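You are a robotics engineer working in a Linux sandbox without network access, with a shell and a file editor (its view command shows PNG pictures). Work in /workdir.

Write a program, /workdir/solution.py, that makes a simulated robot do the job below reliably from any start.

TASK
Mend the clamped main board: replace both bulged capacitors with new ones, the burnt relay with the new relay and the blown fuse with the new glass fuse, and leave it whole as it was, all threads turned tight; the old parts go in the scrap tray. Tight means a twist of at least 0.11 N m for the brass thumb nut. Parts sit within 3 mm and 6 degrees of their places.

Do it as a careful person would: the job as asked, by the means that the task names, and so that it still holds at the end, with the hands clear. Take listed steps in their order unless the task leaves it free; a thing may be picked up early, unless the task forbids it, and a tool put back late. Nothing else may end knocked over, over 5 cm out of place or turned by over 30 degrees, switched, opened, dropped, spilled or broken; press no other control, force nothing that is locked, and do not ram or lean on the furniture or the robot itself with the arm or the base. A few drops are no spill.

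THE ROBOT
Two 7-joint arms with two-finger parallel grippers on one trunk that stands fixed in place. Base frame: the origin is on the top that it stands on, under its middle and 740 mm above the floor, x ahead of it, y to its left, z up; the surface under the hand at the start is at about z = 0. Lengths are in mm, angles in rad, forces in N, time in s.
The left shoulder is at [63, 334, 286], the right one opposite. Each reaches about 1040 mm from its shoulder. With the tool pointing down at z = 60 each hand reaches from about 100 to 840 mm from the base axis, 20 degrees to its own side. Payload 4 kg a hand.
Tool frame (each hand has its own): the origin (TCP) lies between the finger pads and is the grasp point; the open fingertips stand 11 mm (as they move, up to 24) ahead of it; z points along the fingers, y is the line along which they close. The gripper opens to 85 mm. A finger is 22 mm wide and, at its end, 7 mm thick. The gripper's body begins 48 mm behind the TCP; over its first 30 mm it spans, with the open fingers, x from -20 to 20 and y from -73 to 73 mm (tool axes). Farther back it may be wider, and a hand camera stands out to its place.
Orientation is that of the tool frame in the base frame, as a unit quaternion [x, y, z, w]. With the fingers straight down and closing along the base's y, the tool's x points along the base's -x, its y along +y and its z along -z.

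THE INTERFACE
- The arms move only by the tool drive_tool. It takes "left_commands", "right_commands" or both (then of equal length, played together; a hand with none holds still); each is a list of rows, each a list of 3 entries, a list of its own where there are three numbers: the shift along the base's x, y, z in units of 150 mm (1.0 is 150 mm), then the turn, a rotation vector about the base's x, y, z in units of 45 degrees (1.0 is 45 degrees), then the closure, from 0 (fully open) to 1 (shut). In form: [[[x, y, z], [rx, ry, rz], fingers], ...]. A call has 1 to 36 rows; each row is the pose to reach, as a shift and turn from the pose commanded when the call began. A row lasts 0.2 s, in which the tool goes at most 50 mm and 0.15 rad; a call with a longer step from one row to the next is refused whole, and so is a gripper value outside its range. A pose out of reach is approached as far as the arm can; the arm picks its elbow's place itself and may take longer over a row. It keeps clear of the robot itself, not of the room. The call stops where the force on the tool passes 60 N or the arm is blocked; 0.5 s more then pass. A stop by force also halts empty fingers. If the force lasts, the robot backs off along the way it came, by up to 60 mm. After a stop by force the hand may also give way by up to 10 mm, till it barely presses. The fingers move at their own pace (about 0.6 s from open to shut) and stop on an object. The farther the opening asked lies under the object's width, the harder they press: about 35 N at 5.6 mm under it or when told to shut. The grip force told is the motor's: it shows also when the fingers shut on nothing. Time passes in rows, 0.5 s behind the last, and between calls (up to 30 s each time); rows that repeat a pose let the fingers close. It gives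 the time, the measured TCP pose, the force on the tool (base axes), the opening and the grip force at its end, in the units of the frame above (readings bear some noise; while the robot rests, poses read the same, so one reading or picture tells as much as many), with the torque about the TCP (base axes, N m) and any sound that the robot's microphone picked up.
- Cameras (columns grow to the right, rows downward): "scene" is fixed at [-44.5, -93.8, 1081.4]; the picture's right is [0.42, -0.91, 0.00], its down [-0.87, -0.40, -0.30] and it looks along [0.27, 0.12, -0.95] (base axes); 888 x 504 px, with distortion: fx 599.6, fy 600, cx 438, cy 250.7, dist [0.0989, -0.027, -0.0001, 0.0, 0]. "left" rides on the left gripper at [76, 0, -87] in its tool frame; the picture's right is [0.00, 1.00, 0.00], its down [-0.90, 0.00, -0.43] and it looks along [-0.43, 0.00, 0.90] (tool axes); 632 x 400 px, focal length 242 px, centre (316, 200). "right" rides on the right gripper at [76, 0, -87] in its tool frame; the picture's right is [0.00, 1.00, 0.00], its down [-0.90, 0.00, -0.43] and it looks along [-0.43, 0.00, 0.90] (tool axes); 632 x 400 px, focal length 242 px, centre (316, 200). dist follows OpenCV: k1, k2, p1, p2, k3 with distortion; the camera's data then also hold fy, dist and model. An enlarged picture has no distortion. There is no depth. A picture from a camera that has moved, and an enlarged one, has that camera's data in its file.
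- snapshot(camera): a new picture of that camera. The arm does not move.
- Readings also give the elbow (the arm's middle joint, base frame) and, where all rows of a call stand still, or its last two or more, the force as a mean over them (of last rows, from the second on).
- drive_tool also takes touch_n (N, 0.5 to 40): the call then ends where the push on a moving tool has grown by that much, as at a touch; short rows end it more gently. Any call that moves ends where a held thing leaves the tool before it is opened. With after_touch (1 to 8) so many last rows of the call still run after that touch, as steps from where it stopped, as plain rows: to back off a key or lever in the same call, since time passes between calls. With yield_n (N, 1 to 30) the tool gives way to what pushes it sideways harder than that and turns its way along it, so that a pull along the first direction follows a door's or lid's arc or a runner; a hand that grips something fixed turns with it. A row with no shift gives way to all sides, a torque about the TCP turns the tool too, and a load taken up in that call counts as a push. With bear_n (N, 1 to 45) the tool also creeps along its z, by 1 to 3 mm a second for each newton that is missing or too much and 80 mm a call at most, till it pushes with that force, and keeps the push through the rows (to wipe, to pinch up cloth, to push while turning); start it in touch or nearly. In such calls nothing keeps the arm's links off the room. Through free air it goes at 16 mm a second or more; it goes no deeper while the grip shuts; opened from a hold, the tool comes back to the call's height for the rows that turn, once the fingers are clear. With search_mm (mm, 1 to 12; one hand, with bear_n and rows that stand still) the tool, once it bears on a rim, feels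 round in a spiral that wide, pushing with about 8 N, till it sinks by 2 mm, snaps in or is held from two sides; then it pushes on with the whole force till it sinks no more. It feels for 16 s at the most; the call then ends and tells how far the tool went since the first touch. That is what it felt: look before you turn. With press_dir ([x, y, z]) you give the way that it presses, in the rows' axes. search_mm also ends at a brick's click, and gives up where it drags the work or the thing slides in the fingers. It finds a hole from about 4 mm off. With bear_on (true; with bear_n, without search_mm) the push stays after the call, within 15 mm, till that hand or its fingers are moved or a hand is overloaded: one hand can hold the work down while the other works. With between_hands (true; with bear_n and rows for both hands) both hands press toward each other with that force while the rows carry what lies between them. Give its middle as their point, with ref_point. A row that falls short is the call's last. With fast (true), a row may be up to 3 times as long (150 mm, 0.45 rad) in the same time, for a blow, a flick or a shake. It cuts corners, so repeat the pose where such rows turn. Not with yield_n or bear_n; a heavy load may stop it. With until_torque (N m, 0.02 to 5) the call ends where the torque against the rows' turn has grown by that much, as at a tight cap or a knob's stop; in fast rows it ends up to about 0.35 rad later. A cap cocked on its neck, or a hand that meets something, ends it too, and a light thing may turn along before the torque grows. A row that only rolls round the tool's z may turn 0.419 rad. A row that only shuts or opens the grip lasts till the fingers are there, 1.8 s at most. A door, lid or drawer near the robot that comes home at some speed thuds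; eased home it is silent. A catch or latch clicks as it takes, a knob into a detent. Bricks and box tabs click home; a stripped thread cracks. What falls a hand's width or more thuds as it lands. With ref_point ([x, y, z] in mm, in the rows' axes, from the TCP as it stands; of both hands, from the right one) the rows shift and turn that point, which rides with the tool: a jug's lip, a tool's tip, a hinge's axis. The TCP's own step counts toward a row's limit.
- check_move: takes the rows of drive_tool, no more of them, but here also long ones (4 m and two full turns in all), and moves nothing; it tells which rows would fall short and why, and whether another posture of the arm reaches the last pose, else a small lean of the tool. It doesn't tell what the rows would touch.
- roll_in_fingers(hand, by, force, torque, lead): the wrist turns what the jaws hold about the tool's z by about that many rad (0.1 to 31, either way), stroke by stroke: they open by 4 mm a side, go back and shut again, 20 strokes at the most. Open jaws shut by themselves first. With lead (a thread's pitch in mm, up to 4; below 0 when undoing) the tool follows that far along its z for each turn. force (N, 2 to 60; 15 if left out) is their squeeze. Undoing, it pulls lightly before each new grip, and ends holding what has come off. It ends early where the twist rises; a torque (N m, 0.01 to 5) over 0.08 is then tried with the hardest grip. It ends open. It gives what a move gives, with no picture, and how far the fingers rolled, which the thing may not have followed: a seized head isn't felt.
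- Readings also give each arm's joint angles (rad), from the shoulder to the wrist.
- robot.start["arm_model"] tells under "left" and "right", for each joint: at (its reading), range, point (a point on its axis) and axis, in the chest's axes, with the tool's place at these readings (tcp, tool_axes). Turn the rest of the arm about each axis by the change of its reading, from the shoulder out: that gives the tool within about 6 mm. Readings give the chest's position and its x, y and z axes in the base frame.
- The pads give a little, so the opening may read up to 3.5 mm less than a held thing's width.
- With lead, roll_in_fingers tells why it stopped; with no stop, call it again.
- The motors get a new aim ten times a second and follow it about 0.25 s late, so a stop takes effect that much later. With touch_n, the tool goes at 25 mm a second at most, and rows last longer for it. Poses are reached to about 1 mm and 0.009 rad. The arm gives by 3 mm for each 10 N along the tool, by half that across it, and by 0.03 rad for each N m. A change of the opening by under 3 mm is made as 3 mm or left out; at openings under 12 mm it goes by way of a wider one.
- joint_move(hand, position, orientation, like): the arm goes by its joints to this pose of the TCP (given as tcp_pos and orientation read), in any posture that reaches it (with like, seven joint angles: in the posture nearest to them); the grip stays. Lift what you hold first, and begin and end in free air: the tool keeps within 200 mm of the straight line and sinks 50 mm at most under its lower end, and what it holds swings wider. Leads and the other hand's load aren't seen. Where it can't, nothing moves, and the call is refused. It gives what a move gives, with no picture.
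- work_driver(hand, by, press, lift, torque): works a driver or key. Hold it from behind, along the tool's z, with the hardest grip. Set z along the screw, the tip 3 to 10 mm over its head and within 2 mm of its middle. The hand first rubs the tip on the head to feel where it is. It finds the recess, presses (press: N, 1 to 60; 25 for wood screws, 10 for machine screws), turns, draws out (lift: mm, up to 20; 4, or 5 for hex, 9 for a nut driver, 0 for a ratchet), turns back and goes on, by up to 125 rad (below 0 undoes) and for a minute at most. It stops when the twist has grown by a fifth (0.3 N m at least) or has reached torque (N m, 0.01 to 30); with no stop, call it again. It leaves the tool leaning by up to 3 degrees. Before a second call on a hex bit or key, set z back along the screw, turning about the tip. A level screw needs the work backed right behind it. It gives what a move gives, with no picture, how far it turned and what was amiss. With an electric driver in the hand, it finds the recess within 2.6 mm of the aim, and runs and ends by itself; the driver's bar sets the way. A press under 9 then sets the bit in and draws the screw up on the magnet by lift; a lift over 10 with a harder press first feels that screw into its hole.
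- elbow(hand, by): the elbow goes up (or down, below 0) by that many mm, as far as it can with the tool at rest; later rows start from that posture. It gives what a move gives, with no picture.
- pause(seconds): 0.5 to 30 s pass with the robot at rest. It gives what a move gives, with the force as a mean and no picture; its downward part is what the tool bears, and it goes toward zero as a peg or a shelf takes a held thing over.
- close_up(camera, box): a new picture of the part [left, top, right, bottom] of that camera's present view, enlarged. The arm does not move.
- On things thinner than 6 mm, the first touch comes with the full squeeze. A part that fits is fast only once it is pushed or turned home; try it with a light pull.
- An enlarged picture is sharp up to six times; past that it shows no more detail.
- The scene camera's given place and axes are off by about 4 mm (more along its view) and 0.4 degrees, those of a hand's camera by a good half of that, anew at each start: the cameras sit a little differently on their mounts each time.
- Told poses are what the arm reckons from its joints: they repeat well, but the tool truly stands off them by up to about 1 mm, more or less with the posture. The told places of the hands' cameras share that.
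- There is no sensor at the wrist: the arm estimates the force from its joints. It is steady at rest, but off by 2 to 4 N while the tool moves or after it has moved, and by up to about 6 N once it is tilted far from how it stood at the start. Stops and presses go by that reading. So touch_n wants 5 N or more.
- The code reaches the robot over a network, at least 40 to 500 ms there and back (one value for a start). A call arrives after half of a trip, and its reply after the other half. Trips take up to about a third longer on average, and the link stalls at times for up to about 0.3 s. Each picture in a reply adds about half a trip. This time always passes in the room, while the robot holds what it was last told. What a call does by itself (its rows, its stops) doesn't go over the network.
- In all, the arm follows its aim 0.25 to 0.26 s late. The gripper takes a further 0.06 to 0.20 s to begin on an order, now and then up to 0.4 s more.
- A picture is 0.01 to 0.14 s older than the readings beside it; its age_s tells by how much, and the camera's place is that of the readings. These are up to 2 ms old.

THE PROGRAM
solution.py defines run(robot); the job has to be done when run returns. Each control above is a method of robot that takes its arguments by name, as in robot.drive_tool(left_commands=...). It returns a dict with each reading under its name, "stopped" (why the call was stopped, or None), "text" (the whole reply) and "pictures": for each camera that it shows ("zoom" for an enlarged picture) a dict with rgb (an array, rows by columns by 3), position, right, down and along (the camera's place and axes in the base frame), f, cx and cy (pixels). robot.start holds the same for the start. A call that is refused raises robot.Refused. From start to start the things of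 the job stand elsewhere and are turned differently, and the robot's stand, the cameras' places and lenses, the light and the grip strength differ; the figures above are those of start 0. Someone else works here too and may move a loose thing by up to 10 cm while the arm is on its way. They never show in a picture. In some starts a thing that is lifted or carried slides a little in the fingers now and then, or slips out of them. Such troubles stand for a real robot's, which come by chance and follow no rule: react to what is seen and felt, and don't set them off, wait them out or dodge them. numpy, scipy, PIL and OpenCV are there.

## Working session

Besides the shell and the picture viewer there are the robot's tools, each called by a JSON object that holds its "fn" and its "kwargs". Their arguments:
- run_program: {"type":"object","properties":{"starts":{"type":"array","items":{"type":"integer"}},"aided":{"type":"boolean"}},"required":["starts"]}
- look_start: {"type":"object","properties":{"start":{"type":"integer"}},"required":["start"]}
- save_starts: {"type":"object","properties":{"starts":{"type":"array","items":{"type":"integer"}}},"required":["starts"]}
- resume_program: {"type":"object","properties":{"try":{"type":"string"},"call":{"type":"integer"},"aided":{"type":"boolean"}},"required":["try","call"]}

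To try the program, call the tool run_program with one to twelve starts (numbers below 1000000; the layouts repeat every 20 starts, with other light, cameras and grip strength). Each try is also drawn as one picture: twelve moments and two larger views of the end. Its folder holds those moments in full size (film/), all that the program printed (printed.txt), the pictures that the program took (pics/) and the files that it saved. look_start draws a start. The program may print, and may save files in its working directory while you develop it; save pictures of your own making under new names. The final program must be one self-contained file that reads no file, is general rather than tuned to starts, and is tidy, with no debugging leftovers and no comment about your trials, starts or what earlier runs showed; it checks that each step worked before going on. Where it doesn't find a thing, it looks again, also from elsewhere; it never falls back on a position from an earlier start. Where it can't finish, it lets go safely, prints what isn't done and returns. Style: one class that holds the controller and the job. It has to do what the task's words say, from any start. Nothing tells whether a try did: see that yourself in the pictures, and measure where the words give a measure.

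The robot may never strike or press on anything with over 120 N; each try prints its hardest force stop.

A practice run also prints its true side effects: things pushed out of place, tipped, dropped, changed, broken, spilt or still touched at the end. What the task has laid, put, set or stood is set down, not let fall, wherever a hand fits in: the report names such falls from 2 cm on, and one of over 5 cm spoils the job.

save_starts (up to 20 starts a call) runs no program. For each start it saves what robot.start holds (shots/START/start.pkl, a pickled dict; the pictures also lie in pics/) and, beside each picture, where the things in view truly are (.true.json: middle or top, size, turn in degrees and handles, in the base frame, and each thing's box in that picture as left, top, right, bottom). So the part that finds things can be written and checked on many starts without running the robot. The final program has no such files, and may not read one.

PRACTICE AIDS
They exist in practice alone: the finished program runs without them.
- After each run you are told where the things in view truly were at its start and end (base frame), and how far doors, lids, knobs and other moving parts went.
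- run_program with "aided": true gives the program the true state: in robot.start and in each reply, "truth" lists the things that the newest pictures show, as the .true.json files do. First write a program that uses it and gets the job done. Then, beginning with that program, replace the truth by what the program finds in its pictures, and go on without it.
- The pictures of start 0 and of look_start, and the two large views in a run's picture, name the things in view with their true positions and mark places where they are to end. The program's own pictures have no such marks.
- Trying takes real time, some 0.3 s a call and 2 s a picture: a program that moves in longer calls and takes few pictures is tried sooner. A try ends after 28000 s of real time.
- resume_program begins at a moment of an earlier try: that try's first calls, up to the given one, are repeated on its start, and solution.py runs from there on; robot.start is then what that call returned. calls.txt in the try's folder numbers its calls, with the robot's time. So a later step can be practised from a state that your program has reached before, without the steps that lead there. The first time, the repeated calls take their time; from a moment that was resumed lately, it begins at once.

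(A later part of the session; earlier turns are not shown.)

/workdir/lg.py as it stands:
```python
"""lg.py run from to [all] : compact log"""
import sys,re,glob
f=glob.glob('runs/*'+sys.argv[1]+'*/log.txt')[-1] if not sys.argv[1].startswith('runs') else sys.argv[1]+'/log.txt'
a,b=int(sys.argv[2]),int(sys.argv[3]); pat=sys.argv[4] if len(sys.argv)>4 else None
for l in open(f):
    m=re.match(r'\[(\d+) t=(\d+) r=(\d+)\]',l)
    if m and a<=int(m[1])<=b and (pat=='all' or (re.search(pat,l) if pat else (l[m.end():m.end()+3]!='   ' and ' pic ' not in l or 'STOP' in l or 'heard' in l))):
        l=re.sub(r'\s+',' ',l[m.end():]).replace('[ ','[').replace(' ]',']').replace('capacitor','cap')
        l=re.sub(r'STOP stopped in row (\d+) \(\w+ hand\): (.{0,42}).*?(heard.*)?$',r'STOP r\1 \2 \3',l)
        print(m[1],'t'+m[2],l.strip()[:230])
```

{"fn": "run_program", "kwargs": {"starts": [420,421,422,423,424,425,426,427,428,430,433,438]}}

```text
start 420: the program ran to its end; ended at 1561 s after 594 calls; force stops 0; side effects: none; picture: runs/019_start420/film.png
truly, at the start (base frame, mm): shield cover middle [240.0, 30.0, 60.0], turned -90.0 degrees; filter capacitor middle [309.0, -311.0, 11.0], turned 36.0 degrees; filter capacitor middle [134.0, -269.0, 11.0], turned 42.0 degrees; relay middle [196.0, -131.0, 7.0], turned 106.0 degrees; glass fuse middle [194.0, -230.0, 31.0], turned -90.0 degrees; brass thumb nut middle [240.0, 119.0, 90.0], turned -90.0 degrees; brass thumb nut middle [240.0, -59.0, 90.0], turned -90.0 degrees; blown fuse middle [191.0, 30.0, 46.0], turned -90.0 degrees; scrap top [370.0, 280.0, 4.0], turned -90.0 degrees; scrap tray middle [370.0, 280.0, 14.0], turned -90.0 degrees; main board leaflet middle [516.0, -33.0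, 133.0], turned -98.0 degrees; lock ring middle [430.0, 465.0, 6.0], turned -90.0 degrees; six-pole ring middle [285.0, 470.0, 21.0], turned -90.0 degrees; four-pole ring middle [205.0, 470.0, 21.0], turned -90.0 degrees; magnet sleeve middle [430.0, 540.0, 15.0], turned -90.0 degrees; purity ring middle [285.0, 540.0, 21.0], turned -90.0 degrees
truly, at the end (base frame, mm): shield cover middle [240.0, 31.0, 59.0], turned -90.0 degrees; filter capacitor middle [240.0, 12.0, 52.0], turned -90.0 degrees; filter capacitor middle [240.0, 48.0, 52.0], turned -90.0 degrees; filter capacitor middle [240.0, 84.0, 52.0], turned -90.0 degrees; relay middle [240.0, -24.0, 45.0], turned -90.0 degrees; glass fuse middle [191.0, 29.0, 46.0], turned 90.0 degrees; brass thumb nut middle [240.0, 119.0, 90.0], turned -100.0 degrees; brass thumb nut middle [240.0, -59.0, 90.0], turned 66.0 degrees; bulged capacitor middle [347.0, 262.0, 15.0], turned -179.0 degrees; bulged capacitor middle [400.0, 271.0, 15.0], turned 76.0 degrees; burnt relay middle [377.0, 304.0, 11.0], turned -28.0 degrees; blown fuse middle [329.0, 310.0, 7.0], turned -1.0 degrees; scrap top [370.0, 280.0, 4.0], turned -90.0 degrees; button board middle [361.0, 580.0, 28.0], turned -90.0 degrees; six-pole ring middle [285.0, 470.0, 21.0], turned -90.0 degrees; magnet sleeve middle [430.0, 540.0, 15.0], turned -90.0 degrees
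fit first new ca 1 the right hand closed to 0.0 mm on the first new ca
The board is mended.
calls 588 t 1561.3 real 2590

start 421: the program ran to its end; ended at 1545 s after 536 calls; force stops 0; side effects: none; picture: runs/019_start421/film.png
truly, at the start (base frame, mm): shield cover middle [290.0, 130.0, 60.0], turned -90.0 degrees; filter capacitor middle [469.0, -77.0, 11.0], turned 155.0 degrees; filter capacitor middle [158.0, -30.0, 11.0], turned 28.0 degrees; relay middle [377.0, -66.0, 7.0], turned -126.0 degrees; glass fuse middle [244.0, -130.0, 31.0], turned -90.0 degrees; brass thumb nut middle [290.0, 219.0, 90.0], turned -90.0 degrees; brass thumb nut middle [290.0, 41.0, 90.0], turned -90.0 degrees; blown fuse middle [241.0, 130.0, 46.0], turned -90.0 degrees; scrap top [420.0, 380.0, 4.0], turned -90.0 degrees; main board leaflet middle [620.0, 27.0, 133.0], turned -88.0 degrees; lock ring middle [480.0, 565.0, 6.0], turned -90.0 degrees; scrap tray middle [420.0, 380.0, 14.0], turned -90.0 degrees; six-pole ring middle [335.0, 570.0, 21.0], turned -90.0 degrees; magnet sleeve middle [480.0, 640.0, 15.0], turned -90.0 degrees; button board middle [411.0, 680.0, 28.0], turned -90.0 degrees; purity ring middle [335.0, 640.0, 21.0], turned -90.0 degrees
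truly, at the end (base frame, mm): shield cover middle [290.0, 130.0, 59.0], turned -90.0 degrees; filter capacitor middle [290.0, 112.0, 52.0], turned -90.0 degrees; relay middle [290.0, 77.0, 45.0], turned -90.0 degrees; glass fuse middle [241.0, 130.0, 46.0], turned 90.0 degrees; brass thumb nut middle [290.0, 219.0, 90.0], turned -90.0 degrees; brass thumb nut middle [290.0, 41.0, 90.0], turned -84.0 degrees; bulged capacitor middle [454.0, 348.0, 15.0], turned -132.0 degrees; bulged capacitor middle [402.0, 382.0, 15.0], turned -134.0 degrees; burnt relay middle [443.0, 406.0, 20.0], turned -1.0 degrees; blown fuse middle [380.0, 355.0, 7.0], turned 1.0 degrees; scrap top [420.0, 380.0, 4.0], turned -90.0 degrees; six-pole ring middle [335.0, 570.0, 21.0], turned -90.0 degrees; scrap tray middle [420.0, 380.0, 14.0], turned -90.0 degrees; four-pole ring middle [255.0, 570.0, 21.0], turned -90.0 degrees; purity ring middle [335.0, 640.0, 21.0], turned -90.0 degrees; lock ring middle [480.0, 565.0, 6.0], turned -90.0 degrees
The board is mended.
calls 534 t 1545.4 real 2513

start 422: the program ran to its end; ended at 1503 s after 544 calls; force stops 0; side effects: none; picture: runs/019_start422/film.png
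truly, at the start (base frame, mm): shield cover middle [190.0, 80.0, 60.0], turned -90.0 degrees; filter capacitor middle [318.0, -220.0, 11.0], turned -88.0 degrees; glass fuse middle [144.0, -180.0, 31.0], turned -90.0 degrees; brass thumb nut middle [190.0, 169.0, 90.0], turned -90.0 degrees; brass thumb nut middle [190.0, -9.0, 90.0], turned -90.0 degrees; blown fuse middle [141.0, 80.0, 46.0], turned -90.0 degrees; scrap top [320.0, 330.0, 4.0], turned -90.0 degrees; main board leaflet middle [497.0, 15.0, 133.0], turned -82.0 degrees; lock ring middle [380.0, 515.0, 6.0], turned -90.0 degrees; magnet sleeve middle [380.0, 590.0, 15.0], turned -90.0 degrees; television leaflet middle [528.0, 680.0, 133.0], turned -90.0 degrees; button board middle [311.0, 630.0, 28.0], turned -90.0 degrees; six-pole ring middle [235.0, 520.0, 21.0], turned -90.0 degrees; scrap tray middle [320.0, 330.0, 14.0], turned -90.0 degrees; purity ring middle [235.0, 590.0, 21.0], turned -90.0 degrees; yoke clamp middle [380.0, 661.0, 5.0], turned -90.0 degrees
truly, at the end (base frame, mm): shield cover middle [191.0, 81.0, 59.0], turned -90.0 degrees; filter capacitor middle [190.0, 134.0, 52.0], turned -90.0 degrees; glass fuse middle [141.0, 81.0, 46.0], turned 90.0 degrees; brass thumb nut middle [190.0, 169.0, 90.0], turned 101.0 degrees; brass thumb nut middle [190.0, -9.0, 90.0], turned -92.0 degrees; bulged capacitor middle [345.0, 357.0, 15.0], turned -176.0 degrees; bulged capacitor middle [304.0, 320.0, 15.0], turned 87.0 degrees; burnt relay middle [362.0, 304.0, 20.0], turned -45.0 degrees; blown fuse middle [278.0, 357.0, 7.0], turned -45.0 degrees; scrap top [320.0, 330.0, 4.0], turned -90.0 degrees; lock ring middle [380.0, 515.0, 6.0], turned -90.0 degrees; magnet sleeve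 middle [380.0, 590.0, 15.0], turned -90.0 degrees; television leaflet middle [528.0, 680.0, 133.0], turned -90.0 degrees; button board middle [311.0, 630.0, 28.0], turned -90.0 degrees; six-pole ring middle [235.0, 520.0, 21.0], turned -90.0 degrees; purity ring middle [235.0, 590.0, 21.0], turned -90.0 degrees
The board is mended.
calls 544 t 1502.9 real 2469

start 423: the program ran to its end; ended at 1739 s after 551 calls; force stops 0; side effects: none; picture: runs/019_start423/film.png
truly, at the start (base frame, mm): shield cover middle [240.0, 80.0, 60.0], turned -90.0 degrees; filter capacitor middle [126.0, -8.0, 11.0], turned -33.0 degrees; filter capacitor middle [108.0, -70.0, 11.0], turned -129.0 degrees; relay middle [292.0, -261.0, 7.0], turned -105.0 degrees; glass fuse middle [194.0, -180.0, 31.0], turned -90.0 degrees; brass thumb nut middle [240.0, 169.0, 90.0], turned -90.0 degrees; brass thumb nut middle [240.0, -9.0, 90.0], turned -90.0 degrees; blown fuse middle [191.0, 80.0, 46.0], turned -90.0 degrees; scrap top [370.0, 330.0, 4.0], turned -90.0 degrees; scrap tray middle [370.0, 330.0, 14.0], turned -90.0 degrees; main board leaflet middle [537.0, -10.0, 133.0], turned -91.0 degrees; lock ring middle [430.0, 515.0, 6.0], turned -90.0 degrees; six-pole ring middle [285.0, 520.0, 21.0], turned -90.0 degrees; magnet sleeve middle [430.0, 590.0, 15.0], turned -90.0 degrees; purity ring middle [285.0, 590.0, 21.0], turned -90.0 degrees; button board middle [361.0, 630.0, 28.0], turned -90.0 degrees
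truly, at the end (base frame, mm): shield cover middle [240.0, 80.0, 59.0], turned -90.0 degrees; filter capacitor middle [240.0, 62.0, 52.0], turned -90.0 degrees; filter capacitor middle [240.0, 134.0, 52.0], turned -90.0 degrees; relay middle [240.0, 25.0, 46.0], turned -90.0 degrees; glass fuse middle [191.0, 80.0, 46.0], turned 90.0 degrees; brass thumb nut middle [240.0, 169.0, 90.0], turned -108.0 degrees; brass thumb nut middle [240.0, -9.0, 90.0], turned 102.0 degrees; bulged capacitor middle [352.0, 314.0, 15.0], turned 0.0 degrees; bulged capacitor middle [404.0, 350.0, 15.0], turned -129.0 degrees; burnt relay middle [392.0, 303.0, 20.0], turned -46.0 degrees; blown fuse middle [329.0, 362.0, 7.0], turned 1.0 degrees; scrap top [370.0, 330.0, 4.0], turned -90.0 degrees; six-pole ring middle [285.0, 520.0, 21.0], turned -90.0 degrees; lock ring middle [430.0, 515.0, 6.0], turned -90.0 degrees; button board middle [361.0, 630.0, 28.0], turned -90.0 degrees; purity ring middle [285.0, 590.0, 21.0], turned -90.0 degrees
The board is mended.
calls 546 t 1738.9 real 2747

start 424: the program ran to its end; ended at 1469 s after 552 calls; force stops 0; side effects: none; picture: runs/019_start424/film.png
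truly, at the start (base frame, mm): shield cover middle [240.0, 30.0, 60.0], turned -90.0 degrees; filter capacitor middle [153.0, -261.0, 11.0], turned -93.0 degrees; filter capacitor middle [206.0, -302.0, 11.0], turned -117.0 degrees; relay middle [446.0, -269.0, 7.0], turned -130.0 degrees; glass fuse middle [194.0, -230.0, 31.0], turned -90.0 degrees; brass thumb nut middle [240.0, 119.0, 90.0], turned -90.0 degrees; brass thumb nut middle [240.0, -59.0, 90.0], turned -90.0 degrees; blown fuse middle [191.0, 30.0, 46.0], turned -90.0 degrees; scrap top [370.0, 280.0, 4.0], turned -90.0 degrees; main board leaflet middle [526.0, -18.0, 133.0], turned -95.0 degrees; scrap tray middle [370.0, 280.0, 14.0], turned -90.0 degrees; lock ring middle [430.0, 465.0, 6.0], turned -90.0 degrees; six-pole ring middle [285.0, 470.0, 21.0], turned -90.0 degrees; magnet sleeve middle [430.0, 540.0, 15.0], turned -90.0 degrees; button board middle [361.0, 580.0, 28.0], turned -90.0 degrees; purity ring middle [285.0, 540.0, 21.0], turned -90.0 degrees
truly, at the end (base frame, mm): shield cover middle [240.0, 30.0, 59.0], turned -91.0 degrees; filter capacitor middle [240.0, 84.0, 52.0], turned -90.0 degrees; filter capacitor middle [240.0, 48.0, 52.0], turned -90.0 degrees; filter capacitor middle [240.0, 12.0, 52.0], turned -90.0 degrees; glass fuse middle [191.0, 30.0, 46.0], turned 90.0 degrees; brass thumb nut middle [240.0, -59.0, 90.0], turned 54.0 degrees; bulged capacitor middle [356.0, 274.0, 15.0], turned 85.0 degrees; bulged capacitor middle [419.0, 280.0, 23.0], turned 23.0 degrees; burnt relay middle [332.0, 303.0, 11.0], turned -99.0 degrees; blown fuse middle [394.0, 308.0, 7.0], turned -45.0 degrees; scrap top [370.0, 280.0, 4.0], turned -90.0 degrees; button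 board middle [361.0, 580.0, 28.0], turned -90.0 degrees; six-pole ring middle [285.0, 470.0, 21.0], turned -90.0 degrees; purity ring middle [285.0, 540.0, 21.0], turned -90.0 degrees; magnet sleeve middle [430.0, 540.0, 15.0], turned -90.0 degrees; lock ring middle [430.0, 465.0, 6.0], turned -90.0 degrees
The board is mended.
calls 551 t 1469.1 real 2500

start 425: the program ran to its end; ended at 1581 s after 545 calls; force stops 0; side effects: none; picture: runs/019_start425/film.png
truly, at the start (base frame, mm): shield cover middle [290.0, 30.0, 60.0], turned -90.0 degrees; filter capacitor middle [363.0, -184.0, 11.0], turned -17.0 degrees; filter capacitor middle [470.0, -280.0, 11.0], turned -177.0 degrees; relay middle [157.0, 39.0, 7.0], turned 165.0 degrees; glass fuse middle [244.0, -230.0, 31.0], turned -90.0 degrees; brass thumb nut middle [290.0, 119.0, 90.0], turned -90.0 degrees; brass thumb nut middle [290.0, -59.0, 90.0], turned -90.0 degrees; blown fuse middle [241.0, 30.0, 46.0], turned -90.0 degrees; scrap top [420.0, 280.0, 4.0], turned -90.0 degrees; main board leaflet middle [571.0, -23.0, 133.0], turned -89.0 degrees; scrap tray middle [420.0, 280.0, 14.0], turned -90.0 degrees; six-pole ring middle [335.0, 470.0, 21.0], turned -90.0 degrees; lock ring middle [480.0, 465.0, 6.0], turned -90.0 degrees; four-pole ring middle [255.0, 470.0, 21.0], turned -90.0 degrees; purity ring middle [335.0, 540.0, 21.0], turned -90.0 degrees; magnet sleeve middle [480.0, 540.0, 15.0], turned -90.0 degrees
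truly, at the end (base frame, mm): shield cover middle [290.0, 30.0, 59.0], turned -90.0 degrees; relay middle [290.0, -24.0, 45.0], turned -90.0 degrees; glass fuse middle [241.0, 30.0, 46.0], turned 90.0 degrees; brass thumb nut middle [290.0, 119.0, 90.0], turned -88.0 degrees; brass thumb nut middle [290.0, -59.0, 90.0], turned -47.0 degrees; bulged capacitor middle [377.0, 258.0, 15.0], turned 180.0 degrees; bulged capacitor middle [426.0, 285.0, 15.0], turned -176.0 degrees; burnt relay middle [455.0, 263.0, 11.0], turned -86.0 degrees; blown fuse middle [462.0, 305.0, 7.0], turned -135.0 degrees; scrap top [420.0, 280.0, 4.0], turned -90.0 degrees; six-pole ring middle [335.0, 470.0, 21.0], turned -90.0 degrees; purity ring middle [335.0, 540.0, 21.0], turned -90.0 degrees; button board middle [411.0, 580.0, 28.0], turned -90.0 degrees; four-pole ring middle [255.0, 470.0, 21.0], turned -90.0 degrees; four-pole ring middle [335.0, 610.0, 21.0], turned -90.0 degrees; six-pole ring middle [255.0, 540.0, 21.0], turned -90.0 degrees
The board is mended.
calls 545 t 1580.7 real 2587

start 426: the program ran to its end; ended at 1474 s after 531 calls; force stops 0; side effects: none; picture: runs/019_start426/film.png
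truly, at the start (base frame, mm): shield cover middle [290.0, 80.0, 60.0], turned -90.0 degrees; filter capacitor middle [486.0, -91.0, 11.0], turned -89.0 degrees; filter capacitor middle [292.0, -101.0, 11.0], turned 111.0 degrees; relay middle [345.0, -103.0, 7.0], turned -6.0 degrees; glass fuse middle [244.0, -180.0, 31.0], turned -90.0 degrees; brass thumb nut middle [290.0, 169.0, 90.0], turned -90.0 degrees; brass thumb nut middle [290.0, -9.0, 90.0], turned -90.0 degrees; bulged capacitor middle [290.0, 134.0, 52.0], turned -90.0 degrees; blown fuse middle [241.0, 80.0, 46.0], turned -90.0 degrees; scrap top [420.0, 330.0, 4.0], turned -90.0 degrees; main board leaflet middle [621.0, 4.0, 133.0], turned -90.0 degrees; lock ring middle [480.0, 515.0, 6.0], turned -90.0 degrees; scrap tray middle [420.0, 330.0, 14.0], turned -90.0 degrees; magnet sleeve middle [480.0, 590.0, 15.0], turned -90.0 degrees; six-pole ring middle [335.0, 520.0, 21.0], turned -90.0 degrees; button board middle [411.0, 630.0, 28.0], turned -90.0 degrees
truly, at the end (base frame, mm): shield cover middle [290.0, 81.0, 59.0], turned -90.0 degrees; filter capacitor middle [290.0, 62.0, 52.0], turned -90.0 degrees; filter capacitor middle [290.0, 98.0, 52.0], turned -90.0 degrees; filter capacitor middle [290.0, 134.0, 52.0], turned -90.0 degrees; glass fuse middle [241.0, 80.0, 46.0], turned 90.0 degrees; brass thumb nut middle [290.0, 169.0, 90.0], turned 164.0 degrees; brass thumb nut middle [290.0, -9.0, 90.0], turned -110.0 degrees; bulged capacitor middle [396.0, 303.0, 15.0], turned 178.0 degrees; bulged capacitor middle [447.0, 330.0, 15.0], turned -135.0 degrees; burnt relay middle [402.0, 347.0, 11.0], turned 37.0 degrees; blown fuse middle [460.0, 354.0, 7.0], turned -90.0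 degrees; scrap top [420.0, 330.0, 4.0], turned -90.0 degrees; six-pole ring middle [335.0, 520.0, 21.0], turned -90.0 degrees; purity ring middle [335.0, 590.0, 21.0], turned -90.0 degrees; four-pole ring middle [255.0, 520.0, 21.0], turned -90.0 degrees; button board middle [411.0, 630.0, 28.0], turned -90.0 degrees
The board is mended.
calls 531 t 1473.5 real 2471

start 427: the program ran to its end; ended at 1412 s after 608 calls; force stops 0; side effects: none; picture: runs/019_start427/film.png
truly, at the start (base frame, mm): shield cover middle [290.0, 180.0, 60.0], turned -90.0 degrees; filter capacitor middle [164.0, -2.0, 11.0], turned 85.0 degrees; filter capacitor middle [196.0, -154.0, 11.0], turned -27.0 degrees; relay middle [202.0, 115.0, 7.0], turned 118.0 degrees; glass fuse middle [244.0, -80.0, 31.0], turned -90.0 degrees; brass thumb nut middle [290.0, 269.0, 90.0], turned -90.0 degrees; brass thumb nut middle [290.0, 91.0, 90.0], turned -90.0 degrees; blown fuse middle [241.0, 180.0, 46.0], turned -90.0 degrees; scrap top [420.0, 430.0, 4.0], turned -90.0 degrees; main board leaflet middle [584.0, 40.0, 133.0], turned -84.0 degrees; scrap tray middle [420.0, 430.0, 14.0], turned -90.0 degrees; six-pole ring middle [335.0, 620.0, 21.0], turned -90.0 degrees; lock ring middle [480.0, 615.0, 6.0], turned -90.0 degrees; four-pole ring middle [255.0, 620.0, 21.0], turned -90.0 degrees; magnet sleeve middle [480.0, 690.0, 15.0], turned -90.0 degrees; purity ring middle [335.0, 690.0, 21.0], turned -90.0 degrees
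truly, at the end (base frame, mm): shield cover middle [290.0, 181.0, 60.0], turned -90.0 degrees; glass fuse middle [241.0, 180.0, 46.0], turned 90.0 degrees; brass thumb nut middle [162.0, 177.0, 9.0], turned 91.0 degrees; brass thumb nut middle [400.0, -181.0, 7.0], turned -125.0 degrees; bulged capacitor middle [391.0, 405.0, 15.0], turned -176.0 degrees; bulged capacitor middle [442.0, 424.0, 15.0], turned 45.0 degrees; burnt relay middle [385.0, 452.0, 11.0], turned 18.0 degrees; blown fuse middle [463.0, 460.0, 7.0], turned 45.0 degrees; scrap top [420.0, 430.0, 4.0], turned -90.0 degrees; scrap tray middle [420.0, 430.0, 14.0], turned -90.0 degrees; six-pole ring middle [335.0, 620.0, 21.0], turned -90.0 degrees; four-pole ring middle [255.0, 620.0, 21.0], turned -90.0 degrees; lock ring middle [480.0, 615.0, 6.0], turned -90.0 degrees; purity ring middle [335.0, 690.0, 21.0], turned -90.0 degrees; button board middle [411.0, 730.0, 28.0], turned -90.0 degrees; six-pole ring middle [255.0, 690.0, 21.0], turned -90.0 degrees
put_nut_on left nut 6 the right hand closed to 0.0 mm on the left nut.|the left nut slipped out of the right hand.|the right hand closed to 21.1 mm on the left nut.|the lef
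Not done: screw the left nut tight; screw the right nut tigh
calls 608 t 1411.9 real 2443

start 428: the program ran to its end; ended at 1174 s after 533 calls; force stops 0; side effects: none; picture: runs/019_start428/film.png
truly, at the start (base frame, mm): shield cover middle [240.0, 30.0, 60.0], turned -90.0 degrees; filter capacitor middle [323.0, -180.0, 11.0], turned -144.0 degrees; filter capacitor middle [155.0, -75.0, 11.0], turned 76.0 degrees; relay middle [416.0, -70.0, 7.0], turned -116.0 degrees; glass fuse middle [194.0, -230.0, 31.0], turned -90.0 degrees; brass thumb nut middle [240.0, 119.0, 90.0], turned -90.0 degrees; brass thumb nut middle [240.0, -59.0, 90.0], turned -90.0 degrees; blown fuse middle [191.0, 30.0, 46.0], turned -90.0 degrees; scrap top [370.0, 280.0, 4.0], turned -90.0 degrees; main board leaflet middle [571.0, 22.0, 133.0], turned -91.0 degrees; scrap tray middle [370.0, 280.0, 14.0], turned -90.0 degrees; lock ring middle [430.0, 465.0, 6.0], turned -90.0 degrees; six-pole ring middle [285.0, 470.0, 21.0], turned -90.0 degrees; four-pole ring middle [205.0, 470.0, 21.0], turned -90.0 degrees; magnet sleeve middle [430.0, 540.0, 15.0], turned -90.0 degrees; purity ring middle [285.0, 540.0, 21.0], turned -90.0 degrees
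truly, at the end (base frame, mm): shield cover middle [350.0, -389.0, 24.0], turned -180.0 degrees; filter capacitor middle [240.0, 84.0, 52.0], turned -90.0 degrees; filter capacitor middle [240.0, 48.0, 52.0], turned -90.0 degrees; filter capacitor middle [240.0, 12.0, 52.0], turned -90.0 degrees; relay middle [416.0, -70.0, 7.0], turned -116.0 degrees; glass fuse middle [194.0, -230.0, 31.0], turned -90.0 degrees; brass thumb nut middle [198.0, 240.0, 7.0], turned 139.0 degrees; brass thumb nut middle [471.0, -268.0, 7.0], turned -178.0 degrees; bulged capacitor middle [329.0, 251.0, 15.0], turned 0.0 degrees; bulged capacitor middle [381.0, 264.0, 15.0], turned 45.0 degrees; burnt relay middle [535.0, -391.0, 7.0], turned -53.0 degrees; blown fuse middle [191.0, 30.0, 46.0], turned -90.0 degrees; scrap top [370.0, 280.0, 4.0], turned -90.0 degrees; button board middle [361.0, 580.0, 28.0], turned -90.0 degrees; six-pole ring middle [285.0, 470.0, 21.0], turned -90.0 degrees; purity ring middle [285.0, 540.0, 21.0], turned -90.0 degrees
fit first new ca 2 the first new capacitor slipped out of the right ha|the first new capacitor slipped out of the left han
scrap burnt relay 6 the left hand does not get to the tray.|the right hand has no free way.
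Not done: put the burnt relay in the scrap tray; fit the new
calls 532 t 1174.3 real 2134

start 430: the program ran to its end; ended at 1791 s after 630 calls; force stops 0; side effects: none; picture: runs/019_start430/film.png
truly, at the start (base frame, mm): shield cover middle [240.0, 30.0, 60.0], turned -90.0 degrees; filter capacitor middle [312.0, -290.0, 11.0], turned -105.0 degrees; filter capacitor middle [123.0, -100.0, 11.0], turned 81.0 degrees; relay middle [409.0, -68.0, 7.0], turned 176.0 degrees; glass fuse middle [194.0, -230.0, 31.0], turned -90.0 degrees; brass thumb nut middle [240.0, 119.0, 90.0], turned -90.0 degrees; brass thumb nut middle [240.0, -59.0, 90.0], turned -90.0 degrees; blown fuse middle [191.0, 30.0, 46.0], turned -90.0 degrees; scrap top [370.0, 280.0, 4.0], turned -90.0 degrees; main board leaflet middle [558.0, -33.0, 133.0], turned -93.0 degrees; scrap tray middle [370.0, 280.0, 14.0], turned -90.0 degrees; six-pole ring middle [285.0, 470.0, 21.0], turned -90.0 degrees; lock ring middle [430.0, 465.0, 6.0], turned -90.0 degrees; four-pole ring middle [205.0, 470.0, 21.0], turned -90.0 degrees
truly, at the end (base frame, mm): shield cover middle [240.0, 30.0, 59.0], turned -90.0 degrees; filter capacitor middle [240.0, 84.0, 52.0], turned -90.0 degrees; filter capacitor middle [240.0, 48.0, 52.0], turned -90.0 degrees; filter capacitor middle [240.0, 12.0, 52.0], turned -90.0 degrees; relay middle [240.0, -23.0, 45.0], turned -90.0 degrees; glass fuse middle [191.0, 30.0, 46.0], turned 90.0 degrees; brass thumb nut middle [240.0, 119.0, 90.0], turned -88.0 degrees; brass thumb nut middle [240.0, -59.0, 90.0], turned -29.0 degrees; bulged capacitor middle [347.0, 262.0, 15.0], turned -180.0 degrees; bulged capacitor middle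 [390.0, 305.0, 15.0], turned 34.0 degrees; burnt relay middle [412.0, 253.0, 20.0], turned -45.0 degrees; blown fuse middle [328.0, 306.0, 7.0], turned -45.0 degrees; scrap top [370.0, 280.0, 4.0], turned -90.0 degrees; button board middle [361.0, 580.0, 28.0], turned -90.0 degrees; six-pole ring middle [285.0, 470.0, 21.0], turned -90.0 degrees; magnet sleeve middle [430.0, 540.0, 15.0], turned -90.0 degrees
fit second new c 1 the second new capacitor slipped out of the left ha
The board is mended.
calls 621 t 1790.6 real 2908

start 433: the program ran to its end; ended at 1182 s after 538 calls; force stops 0; side effects: none; picture: runs/019_start433/film.png
truly, at the start (base frame, mm): shield cover middle [240.0, 30.0, 60.0], turned -90.0 degrees; filter capacitor middle [445.0, -247.0, 11.0], turned 5.0 degrees; filter capacitor middle [292.0, -190.0, 11.0], turned 88.0 degrees; relay middle [195.0, -126.0, 7.0], turned -63.0 degrees; glass fuse middle [194.0, -230.0, 31.0], turned -90.0 degrees; brass thumb nut middle [240.0, 119.0, 90.0], turned -90.0 degrees; brass thumb nut middle [240.0, -59.0, 90.0], turned -90.0 degrees; blown fuse middle [191.0, 30.0, 46.0], turned -90.0 degrees; scrap top [370.0, 280.0, 4.0], turned -90.0 degrees; main board leaflet middle [572.0, 84.0, 133.0], turned -91.0 degrees; lock ring middle [430.0, 465.0, 6.0], turned -90.0 degrees; television leaflet middle [579.0, 630.0, 133.0], turned -90.0 degrees; magnet sleeve middle [430.0, 540.0, 15.0], turned -90.0 degrees; scrap tray middle [370.0, 280.0, 14.0], turned -90.0 degrees; button board middle [361.0, 580.0, 28.0], turned -90.0 degrees; yoke clamp middle [430.0, 611.0, 5.0], turned -90.0 degrees
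truly, at the end (base frame, mm): shield cover middle [379.0, -421.0, 24.0], turned -90.0 degrees; filter capacitor middle [240.0, 12.0, 52.0], turned -90.0 degrees; filter capacitor middle [240.0, 48.0, 52.0], turned -90.0 degrees; filter capacitor middle [240.0, 84.0, 52.0], turned -90.0 degrees; relay middle [195.0, -126.0, 7.0], turned -63.0 degrees; glass fuse middle [194.0, -230.0, 31.0], turned -90.0 degrees; brass thumb nut middle [201.0, 241.0, 7.0], turned 144.0 degrees; brass thumb nut middle [140.0, -29.0, 7.0], turned -172.0 degrees; bulged capacitor middle [320.0, 255.0, 15.0], turned -175.0 degrees; bulged capacitor middle [376.0, 279.0, 15.0], turned -135.0 degrees; burnt relay middle [471.0, -244.0, 7.0], turned -99.0 degrees; blown fuse middle [191.0, 30.0, 46.0], turned -90.0 degrees; scrap top [370.0, 280.0, 4.0], turned -90.0 degrees; button board middle [361.0, 580.0, 28.0], turned -90.0 degrees; six-pole ring middle [285.0, 470.0, 21.0], turned -90.0 degrees; purity ring middle [285.0, 540.0, 21.0], turned -90.0 degrees
scrap burnt relay 6 the left hand does not get to the tray.
Not done: put the burnt relay in the scrap tray; fit the new
calls 538 t 1181.8 real 2107

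start 438: the program ran to its end; ended at 1621 s after 572 calls; force stops 0; side effects: none; picture: runs/019_start438/film.png
truly, at the start (base frame, mm): shield cover middle [290.0, 130.0, 60.0], turned -90.0 degrees; filter capacitor middle [297.0, -73.0, 11.0], turned -41.0 degrees; filter capacitor middle [211.0, -1.0, 11.0], turned -93.0 degrees; relay middle [173.0, 71.0, 7.0], turned -83.0 degrees; glass fuse middle [244.0, -130.0, 31.0], turned -90.0 degrees; brass thumb nut middle [290.0, 219.0, 90.0], turned -90.0 degrees; brass thumb nut middle [290.0, 41.0, 90.0], turned -90.0 degrees; bulged capacitor middle [290.0, 184.0, 52.0], turned -90.0 degrees; blown fuse middle [241.0, 130.0, 46.0], turned -90.0 degrees; scrap top [420.0, 380.0, 4.0], turned -90.0 degrees; lock ring middle [480.0, 565.0, 6.0], turned -90.0 degrees; magnet sleeve middle [480.0, 640.0, 15.0], turned -90.0 degrees; television leaflet middle [629.0, 730.0, 133.0], turned -90.0 degrees; button board middle [411.0, 680.0, 28.0], turned -90.0 degrees; six-pole ring middle [335.0, 570.0, 21.0], turned -90.0 degrees; purity ring middle [335.0, 640.0, 21.0], turned -90.0 degrees
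truly, at the end (base frame, mm): shield cover middle [291.0, 130.0, 59.0], turned -90.0 degrees; filter capacitor middle [290.0, 184.0, 52.0], turned -90.0 degrees; glass fuse middle [241.0, 130.0, 46.0], turned 90.0 degrees; brass thumb nut middle [290.0, 219.0, 90.0], turned -92.0 degrees; brass thumb nut middle [290.0, 41.0, 90.0], turned 174.0 degrees; bulged capacitor middle [397.0, 350.0, 15.0], turned -178.0 degrees; bulged capacitor middle [464.0, 376.0, 15.0], turned -135.0 degrees; burnt relay middle [399.0, 408.0, 20.0], turned -45.0 degrees; blown fuse middle [442.0, 352.0, 7.0], turned -90.0 degrees; scrap top [420.0, 380.0, 4.0], turned -90.0 degrees; six-pole ring middle [335.0, 570.0, 21.0], turned -90.0 degrees; scrap tray middle [420.0, 380.0, 14.0], turned -90.0 degrees; four-pole ring middle [255.0, 570.0, 21.0], turned -90.0 degrees; purity ring middle [335.0, 640.0, 21.0], turned -90.0 degrees; lock ring middle [480.0, 565.0, 6.0], turned -90.0 degrees; button board middle [411.0, 680.0, 28.0], turned -90.0 degrees
fit second new c 1 the right hand closed to 0.0 mm on the second new c
The board is mended.
calls 570 t 1621.4 real 2775
```

```bash
cd /workdir && python3 lg.py 019_start433 375 470 | cut -c1-200 | head -60; echo; python3 lg.py 019_start428 405 480 | cut -c1-200 | head -50
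```

```text
386 t878 best burnt relay 3 [441.44 -247.68 3.77] 0.65
386 t878 FOUND burnt relay [440.6 -246.35 6.99] z [0. 1. -0.] x [1. -0. -0.]
392 t898 glance burnt relay [0.06 -0.53 -0.15] [-0.14 0.15 0.36] 0.55
399 t908 hold burnt relay mid [-1.15 0.53 20.34] d [-1.29 0.53 1.99] [0.04 0.52 -0.18] 0.31
402 t917 hold burnt relay mid [-1.79 -0.31 20.79] d [-0.63 -0.84 0.45] [-0.1 -0.71 0.43] 0.3
406 t922 TROUBLE NoWay('the left hand does not get to the tray') scrap/tray_spots/tray_spots
418 t949 best burnt relay 3 [471.66 -243.59 3.61] 0.64
418 t949 FOUND burnt relay [470.91 -242.31 6.89] z [0.01 1. -0.01] x [1. -0.01 0.]
424 t970 glance burnt relay [-0.35 -0.07 0.1] [0.23 0.09 0.1] 0.53
431 t977 hold burnt relay mid [-0.99 0.26 23.44] d [-1.21 0.26 1.42] [0.01 1.54 0.16] 0.37
434 t985 hold burnt relay mid [-0.46 0.26 23.47] d [0.54 0. 0.03] [0.16 0.53 -0.3] 0.37
438 t990 TROUBLE NoWay('the left hand does not get to the tray') scrap/tray_spots/tray_spots
451 t1018 best burnt relay 3 [471.25 -242.3 3.71] 0.63
451 t1018 FOUND burnt relay [470.56 -240.99 7.1] z [0. 1. -0.] x [1. -0. 0.01]
457 t1036 glance burnt relay [-0.38 -0.14 0.05] [-0.05 0.66 0.26] 0.52
464 t1045 hold burnt relay mid [-0.69 0.2 24.] d [-0.8 0.2 2.44] [-0.43 1.83 -0.19] 0.38
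466 t1051 hold burnt relay mid [-0.24 -0.51 23.42] d [0.45 -0.71 -0.59] [0.75 -0.54 0.25] 0.37
470 t1056 TROUBLE NoWay('the left hand does not get to the tray') scrap/tray_spots/tray_spots

407 t877 STEP fit second new cap second bulged cap
414 t897 glance second new cap [-0.09 0.69 -0.16] [0.29 -0.24 0.3] 0.73
421 t906 hold second new cap mid [0.46 -1.74 13.07] d [0.47 1.26 0.11] [0.13 1.49 -0.36] 0.5
424 t914 hold second new cap mid [-1.04 -2.19 14.11] d [-1.5 -0.44 1.04] [0.16 0.82 0.58] 0.47
435 t932 best second new cap 2 [139.61 -117.79 10.78] 0.6
435 t932 FOUND second new cap [140.98 -118.51 10.76] z [0.71 -0.7 0.] x [-0.68 -0.69 0.26]
441 t949 glance second new cap [0.58 -0.31 -0.07] [2.19 -2.48 -0.37] 0.65
448 t957 hold second new cap mid [-16.47 -0.55 20.74] d [0.34 -0.55 0.23] [-0.83 -0.06 0.16] 0.36
452 t974 hold second new cap mid [-16.58 0.63 20.81] d [-0.11 1.17 0.08] [-1.42 -0.01 -0.1] 0.32
453 t974 sight second new cap [-0.57 0.42 0.17] [-6.17 -0.14 -5.96] 0.55
455 t978 sight second new cap [0.03 -1.05 -2.04] [-1.67 -0.76 0.78] 0.49
461 t986 hold second new cap mid [1.51 0.77 22.26] d [1.87 0.77 -1.26] [-0.67 1.91 -4.98] 0.34
468 t1008 hold second new cap mid [1.06 1.03 21.88] d [-0.45 0.26 -0.39] [0.2 -0.16 -0.14] 0.34
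469 t1008 holes [239.28 12.51 35.5] [-0.2 -0.3 0.]
476 t1025 d r 7 press_home/plug_in [240. 12.7 76.6] F [-0.3 -2.4 7.8] Tz 0.05 op 22.1 heard: snap
```

```bash
cd /workdir && python3 lg.py 019_start427 430 610 | cut -c1-220 | head -100
```

```text
430 t982 glance cover [0.3 0.53 -1.97] [0.46 0.44 -0.05] 0.5
436 t989 hold cover mid [-0.78 0.35 23.3] d [-0.38 0.35 -0.14] [-0.1 -0.07 -0.01] 0.5
440 t996 hold cover mid [-0.9 -0.59 23.9] d [-0.12 -0.95 0.61] [-0.3 -0.12 0.3] 0.5
443 t1006 hold cover mid [-0.99 -0.19 23.85] d [-0.09 0.4 -0.05] [0.22 -0.17 -0.24] 0.5
447 t1011 STEP put_nut_on left nut
451 t1018 glance left nut [0.64 2.27 0.12] [-0.06 -0.07 -0.36] 0.76
456 t1025 TROUBLE RuntimeError('the right hand closed to 0.0 mm on the left nut') put_nut_on/hold_upright/get_hold_of/pick_up/take/close_on
465 t1044 best left nut 2 [210.65 179.97 22.71] 0.37
465 t1044 FOUND left nut [211.89 178.02 16.64] z [-0.07 -0.01 1.] x [1. 0.02 0.07]
468 t1049 glance left nut [-0.57 0.74 -0.1] [-0.11 -0.23 -0.44] 0.55
475 t1056 hold left nut mid [-1.77 0.06 22.65] d [-1.55 0.06 3.66] [0.18 -1.08 0.06] 0.34
478 t1070 hold left nut mid [-3.11 -0.23 25.04] d [-1.34 -0.29 2.39] [-0.22 -4.29 0.24] 0.36
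479 t1072 TROUBLE RuntimeError('the left nut slipped out of the right hand') put_nut_on/start_thread/glide/drive/play/check_hold
487 t1086 best left nut 2 [289.8 254.63 91.34] 0.33
487 t1086 FOUND left nut [290. 253.61 90.04] z [0.15 0.03 0.99] x [0.99 0.03 -0.15]
490 t1096 glance left nut [-0.09 0.22 -0.02] [0.02 0.05 0.25] 0.37
495 t1102 TROUBLE RuntimeError('the right hand closed to 21.1 mm on the left nut') put_nut_on/hold_upright/get_hold_of/pick_up/take/close_on
503 t1120 best left nut 2 [289.63 254.76 91.39] 0.32
503 t1120 FOUND left nut [289.98 253.91 89.92] z [-0.02 -0.01 1.] x [1. -0.04 0.02]
506 t1129 glance left nut [-0.14 0.38 0.09] [0.17 -0.22 -2.04] 0.39
513 t1136 hold left nut mid [0.86 -0.35 17.38] d [0.71 -0.35 -1.53] [0.09 1.13 -0.35] 0.29
515 t1141 hold left nut mid [2.59 -0.84 16.41] d [1.73 -0.5 -0.97] [0.07 -1.82 0.26] 0.31
525 t1174 hold left nut mid [4.08 -0.22 14.56] d [1.49 0.63 -1.84] [0.17 2.27 -0.34] 0.27
535 t1202 hold left nut mid [5.27 -1.02 13.09] d [1.19 -0.8 -1.48] [-0.41 0.25 -0.06] 0.3
545 t1233 hold left nut mid [5.66 -0.63 12.25] d [0.39 0.39 -0.84] [0.02 1.28 0.29] 0.31
553 t1263 hold left nut mid [5.49 -0.8 12.29] d [-0.17 -0.17 0.04] [-0.11 -0.1 0.19] 0.3
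561 t1295 hold left nut mid [5.6 -0.05 12.27] d [0.1 0.75 -0.02] [-0.04 0.06 -0.29] 0.31
571 t1324 hold left nut mid [5.67 -0.35 11.89] d [0.07 -0.3 -0.38] [0.25 0.01 0.31] 0.3
576 t1336 TROUBLE RuntimeError('the left nut does not take the thread') put_nut_on/start_thread
581 t1356 hold left nut mid [5.69 -0.5 11.21] d [0.03 -0.14 -0.68] [0.02 0.23 0.19] 0.3
583 t1358 TROUBLE RuntimeError('the right hand was held up: None') put_nut_on/start_thread/glide
587 t1363 hold left nut mid [4.97 -0.88 11.83] d [-0.72 -0.38 0.62] [-0.23 -0.09 -0.11] 0.29
595 t1394 hold left nut mid [5.37 -0.46 10.96] d [0.4 0.42 -0.87] [0.26 0.05 0.34] 0.29
597 t1396 TROUBLE RuntimeError('the right hand was held up: None') put_nut_on/start_thread/glide
597 t1396 STEP set_down left
597 t1396 STEP rest left
597 t1396 STEP set_down right
602 t1401 hold left nut mid [6.48 -0.8 10.73] d [1.11 -0.35 -0.23] [0.27 0.04 0.2] 0.3
606 t1407 STEP rest right
```

```bash
cd /workdir && python3 lg.py 019_start427 447 535 all | cut -c1-170; ls runs/019_start427 | grep -E 'v(09|1)[0-9]+.*png' | tail -42 | tr '\n' ' '
```

```text
447 t1011 d r 3 release/put_cover_on [290. 180. 136.9] F [0.8 -0.7 -2.3] Tz -0.12 op 65.9
447 t1011 STEP put_nut_on left nut
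448 t1014 d r 1 set_fingers/reach_for [289.9 180.2 136.3] F [0.9 -0.7 -1.9] Tz -0.11 op 30.1
449 t1017 j r 0 approach/reach_for [261.1 278.3 156.1] F [-0.6 -1.3 0.5] Tz 0.18 op 30.1
450 t1018 j r 0 approach/reach_for [158.3 207.3 82.] F [0. 2. -2.1] Tz 0.06 op 30.1
451 t1018 pic v092_glance_left_nut
451 t1018 glance left nut [0.64 2.27 0.12] [-0.06 -0.07 -0.36] 0.76
452 t1020 d r 1 reach_for/take [159.5 210.2 82.5] F [0.4 2.1 -1.1] Tz 0.06 op 30.1
453 t1021 d r 2 reach_for/take [159.9 209.2 52.1] F [0.1 0.4 -1.8] Tz -0.01 op 30.1
454 t1023 d r 5 reach_for/take [159. 209.7 27.2] F [-1.7 0.2 -2.3] Tz 0.02 op 30.1
455 t1024 d r 1 set_fingers/close_on [159.2 209.7 28.3] F [-1.8 0. -2.4] Tz 0.01 op 0.0
456 t1025 d r 1 set_fingers/close_on [159.2 209.7 28.2] F [-1.8 0. -2.4] Tz 0.01 op 30.1
456 t1025 TROUBLE RuntimeError('the right hand closed to 0.0 mm on the left nut') put_nut_on/hold_upright/get_hold_of/pick_up/take/close_on
457 t1027 d r 6 back_off/back_off [159.1 209.6 83.] F [0.4 0.7 -2.1] Tz 0.01 op 30.1
458 t1027 pic v093_search_left_nut
459 t1027 pic v094_search_left_nut
460 t1027 pic v095_search_left_nut
461 t1030 j r 0 approach/view_from [265.8 236.9 174.8] F [-0.4 0.6 -1.3] Tz -0.18 op 30.1
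462 t1035 j r 0 approach/view_from [218.2 204.2 151.1] F [0.9 1.4 -0.8] Tz -0.03 op 30.1
463 t1035 pic v096_examine_left_nut
464 t1044 j r 0 approach/view_from [212.8 179.9 141.2] F [1. 0.5 -3.9] Tz -0.03 op 30.1
465 t1044 pic v097_examine_left_nut
465 t1044 best left nut 2 [210.65 179.97 22.71] 0.37
465 t1044 FOUND left nut [211.89 178.02 16.64] z [-0.07 -0.01 1.] x [1. 0.02 0.07]
466 t1047 d r 1 set_fingers/reach_for [213. 180. 141.5] F [1. 0.4 -3.9] Tz -0.07 op 30.1
467 t1049 j r 0 approach/reach_for [210.6 177.6 91.] F [0.9 -0.8 -0.4] Tz -0.17 op 30.1
468 t1049 pic v098_glance_left_nut
468 t1049 glance left nut [-0.57 0.74 -0.1] [-0.11 -0.23 -0.44] 0.55
469 t1050 d r 1 reach_for/take [209.5 178.3 90.9] F [1.2 -0.4 -0.9] Tz -0.09 op 30.1
470 t1051 d r 2 reach_for/take [210.1 178. 60.] F [0.3 0.3 -0.5] Tz -0.13 op 30.1
471 t1053 d r 5 reach_for/take [210.1 178.6 35.5] F [-1.8 -0.1 0.4] Tz -0.16 op 30.1
472 t1054 d r 1 set_fingers/close_on [210.1 178.8 35.8] F [-1.7 0.1 0.6] Tz -0.18 op 17.9
473 t1055 d r 4 take/pick_up [210. 178.8 48.6] F [-0.6 1.3 -1.7] Tz -0.22 op 17.9
474 t1056 d r 2 take/pick_up [209.6 178.3 90.9] F [0.7 1.5 -2.] Tz -0.13 op 17.9
475 t1056 pic v099_measure_hold_left_nut
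475 t1056 hold left nut mid [-1.77 0.06 22.65] d [-1.55 0.06 3.66] [0.18 -1.08 0.06] 0.34
476 t1060 j r 0 approach/over_stud [209.7 178.5 131.6] F [0.7 0.4 -2.9] Tz -0.12 op 17.9
477 t1070 j r 0 approach/over_stud [289.5 268.7 146.3] F [0.8 -0.5 -2.3] Tz -0.05 op 17.9
478 t1070 pic v100_measure_hold_left_nut
478 t1070 hold left nut mid [-3.11 -0.23 25.04] d [-1.34 -0.29 2.39] [-0.22 -4.29 0.24] 0.36
479 t1072 d r 1 start_thread/put_nut_on [288.6 268. 126.] F [3.6 -5.4 29.1] Tz 0.03 op 6.7
479 t1072 TROUBLE RuntimeError('the left nut slipped out of the right hand') put_nut_on/start_thread/glide/drive/play/check_hold
480 t1074 d r 1 set_fingers/back_off [288.9 270.9 132.1] F [1.1 1.1 -1.2] Tz 0.03 op 28.0
481 t1074 pic v101_search_left_nut
482 t1074 pic v102_search_left_nut
483 t1074 pic v103_search_left_nut
484 t1077 j r 0 approach/view_from [280.9 255.8 199.7] F [1.8 0.5 -0.1] Tz -0.26 op 28.0
485 t1077 pic v104_examine_left_nut
486 t1086 j r 0 approach/view_from [295. 250.3 201.2] F [-1.2 -0.7 -1.1] Tz -0.06 op 28.0
487 t1086 pic v105_examine_left_nut
487 t1086 best left nut 2 [289.8 254.63 91.34] 0.33
487 t1086 FOUND left nut [290. 253.61 90.04] z [0.15 0.03 0.99] x [0.99 0.03 -0.15]
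488 t1090 d r 1 set_fingers/reach_for [294.8 251.3 201.2] F [-1.2 -0.8 -1.2] Tz -0.08 op 32.8
489 t1096 j r 0 approach/reach_for [289.9 253.4 162.3] F [1.5 0.6 -2.3] Tz -0.19 op 32.8
490 t1096 pic v106_glance_left_nut
490 t1096 glance left nut [-0.09 0.22 -0.02] [0.02 0.05 0.25] 0.37
491 t1097 d r 1 reach_for/take [289.9 254.1 162.1] F [1.6 0. -2.1] Tz -0.19 op 32.8
492 t1098 d r 2 reach_for/take [290.2 253.7 132.2] F [2.3 0.4 -1.4] Tz -0.16 op 32.8
493 t1100 d r 5 reach_for/take [290. 253.8 106.5] F [0.1 -0.7 -0.2] Tz 0.06 op 32.8
494 t1101 d r 1 set_fingers/close_on [289.8 253.7 107.5] F [-0.4 -0.3 -0.2] Tz 0.0 op 21.1
495 t1102 d r 1 set_fingers/close_on [289.8 253.7 107.4] F [-0.4 -0.3 -0.2] Tz 0.0 op 32.8
495 t1102 TROUBLE RuntimeError('the right hand closed to 21.1 mm on the left nut') put_nut_on/hold_upright/get_hold_of/pick_up/take/close_on
496 t1104 d r 6 back_off/back_off [290. 253.7 162.6] F [0. -0.2 -1.3] Tz -0.11 op 32.8
497 t1104 pic v107_search_left_nut
498 t1104 pic v108_search_left_nut
499 t1104 pic v109_search_left_nut
500 t1110 j r 0 approach/view_from [282.8 253.1 198.3] F [0.1 0.1 0.5] Tz -0.11 op 32.8
501 t1110 pic v110_examine_left_nut
502 t1120 j r 0 approach/view_from [295.6 251.1 199.4] F [0. 1.6 -2.9] Tz 0.07 op 32.8
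503 t1120 pic v111_examine_left_nut
503 t1120 best left nut 2 [289.63 254.76 91.39] 0.32
503 t1120 FOUND left nut [289.98 253.91 89.92] z [-0.02 -0.01 1.] x [1. -0.04 0.02]
504 t1122 d r 1 set_fingers/reach_for [295.5 251.1 199.5] F [0. 1.6 -2.8] Tz 0.08 op 30.1
505 t1129 j r 0 approach/reach_for [288.4 253.5 163.7] F [0.9 1. -1.4] Tz 0.02 op 30.1
506 t1129 pic v112_glance_left_nut
506 t1129 glance left nut [-0.14 0.38 0.09] [0.17 -0.22 -2.04] 0.39
507 t1130 d r 1 reach_for/take [288. 253.5 164.2] F [0.9 0.8 -1.6] Tz -0.05 op 30.1
508 t1131 d r 2 reach_for/take [288.5 253.9 133.5] F [0.2 1.4 -1.3] Tz -0.03 op 30.1
509 t1133 d r 5 reach_for/take [289. 254. 108.9] F [0.8 0.3 -0.7] Tz -0.01 op 30.1
510 t1134 d r 1 set_fingers/close_on [288.9 253.9 108.7] F [0.8 0.3 -0.7] Tz -0.03 op 20.3
511 t1135 d r 4 take/pick_up [289.2 254.5 122.6] F [1.9 0.4 -2.2] Tz -0.26 op 20.3
512 t1136 d r 2 take/pick_up [288.1 254. 163.8] F [0.2 -0.1 -2.4] Tz -0.15 op 20.3
513 t1136 pic v113_measure_hold_left_nut
513 t1136 hold left nut mid [0.86 -0.35 17.38] d [0.71 -0.35 -1.53] [0.09 1.13 -0.35] 0.29
514 t1141 d r 16 convey/approach [289.1 268.2 145.7] F [0. 0.1 -1.5] Tz -0.04 op 20.3
515 t1141 pic v114_measure_hold_left_nut
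515 t1141 hold left nut mid [2.59 -0.84 16.41] d [1.73 -0.5 -0.97] [0.07 -1.82 0.26] 0.31
516 t1142 d r 2 start_thread/put_nut_on [292. 269.8 115.1] F [-1. 0. -3.4] Tz 0.06 op 20.3
517 t1144 d r 7 start_thread/put_nut_on [292.4 270.9 113.4] F [-0.9 0.2 2.1] Tz 0.1 op 18.4
518 t1150 d r 23 spin/start_thread [288.9 271.8 113.6] F [-1.5 -2.7 5.7] Tz -0.11 op 18.4
519 t1151 d r 4 comes_away/start_thread [289.6 271.8 118.1] F [-0.2 0.4 -2.9] Tz -0.12 op 17.9
520 t1152 d r 1 start_thread/put_nut_on [289.4 271.5 133.3] F [-0.4 1.3 -4.1] Tz -0.13 op 17.9
521 t1155 j r 0 approach/over_stud [290. 270.9 224.] F [1.4 1.3 -0.7] Tz -0.19 op 17.9
522 t1164 j r 0 approach/over_stud [290.4 231.9 172.8] F [2. -0.5 -2.2] Tz 0.06 op 17.9
523 t1172 j r 0 approach/over_stud [289.6 268.9 223.1] F [0.1 1.1 -2.8] Tz -0.08 op 17.9
524 t1174 j r 0 approach/over_stud [289.7 268.7 145.7] F [-0.2 -0.2 -0.9] Tz -0.01 op 17.9
525 t1174 pic v115_measure_hold_left_nut
525 t1174 hold left nut mid [4.08 -0.22 14.56] d [1.49 0.63 -1.84] [0.17 2.27 -0.34] 0.27
526 t1175 d r 2 start_thread/put_nut_on [291.6 271.1 114.] F [0.8 -0.9 0.4] Tz -0.12 op 17.9
527 t1177 d r 7 start_thread/put_nut_on [292. 272.1 113.6] F [0.4 -2.1 7.1] Tz -0.1 op 17.9
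528 t1183 d r 23 spin/start_thread [287.9 271.3 113.5] F [-3.5 -6.9 8.1] Tz -0.06 op 17.9
529 t1184 d r 5 comes_away/start_thread [288.3 271.7 118.2] F [-0.6 0.2 -2.5] Tz -0.1 op 17.9
530 t1185 d r 1 start_thread/put_nut_on [288. 271.9 132.6] F [0.1 -0.6 -1.9] Tz -0.04 op 17.9
531 t1188 j r 0 approach/over_stud [287.6 272.8 173.2] F [-1. 1.2 -2.8] Tz -0.11 op 17.9
532 t1195 j r 0 approach/over_stud [269.4 236.4 126.1] F [0.5 0. -2.2] Tz 0.05 op 17.9
533 t1201 j r 0 approach/over_stud [289.3 268.9 172.6] F [0.4 0.4 -1.4] Tz -0.18 op 17.9
534 t1202 j r 0 approach/over_stud [288.9 268. 145.5] F [2.4 2.5 -1.5] Tz -0.08 op 17.9
535 t1202 pic v116_measure_hold_left_nut
535 t1202 hold left nut mid [5.27 -1.02 13.09] d [1.19 -0.8 -1.48] [-0.41 0.25 -0.06] 0.3
v090_measure_hold_put_cover_on.png v091_measure_hold_put_cover_on.png v092_glance_left_nut.png v093_search_left_nut.png v094_search_left_nut.png v095_search_left_nut.png v096_examine_left_nut.png v097_examine_left_nut.png v098_glance_left_nut.png v099_measure_hold_left_nut.png v100_measure_hold_left_nut.png v101_search_left_nut.png v102_search_left_nut.png v103_search_left_nut.png v104_examine_left_nut.png v105_examine_left_nut.png v106_glance_left_nut.png v107_search_left_nut.png v108_search_left_nut.png v109_search_left_nut.png v110_examine_left_nut.png v111_examine_left_nut.png v112_glance_left_nut.png v113_measure_hold_left_nut.png v114_measure_hold_left_nut.png v115_measure_hold_left_nut.png v116_measure_hold_left_nut.png v117_measure_hold_left_nut.png v118_measure_hold_left_nut.png v119_measure_hold_left_nut.png v120_measure_hold_left_nut.png v121_measure_hold_left_nut.png v122_measure_hold_left_nut.png v123_measure_hold_left_nut.png v124_measure_hold_right.png 
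```

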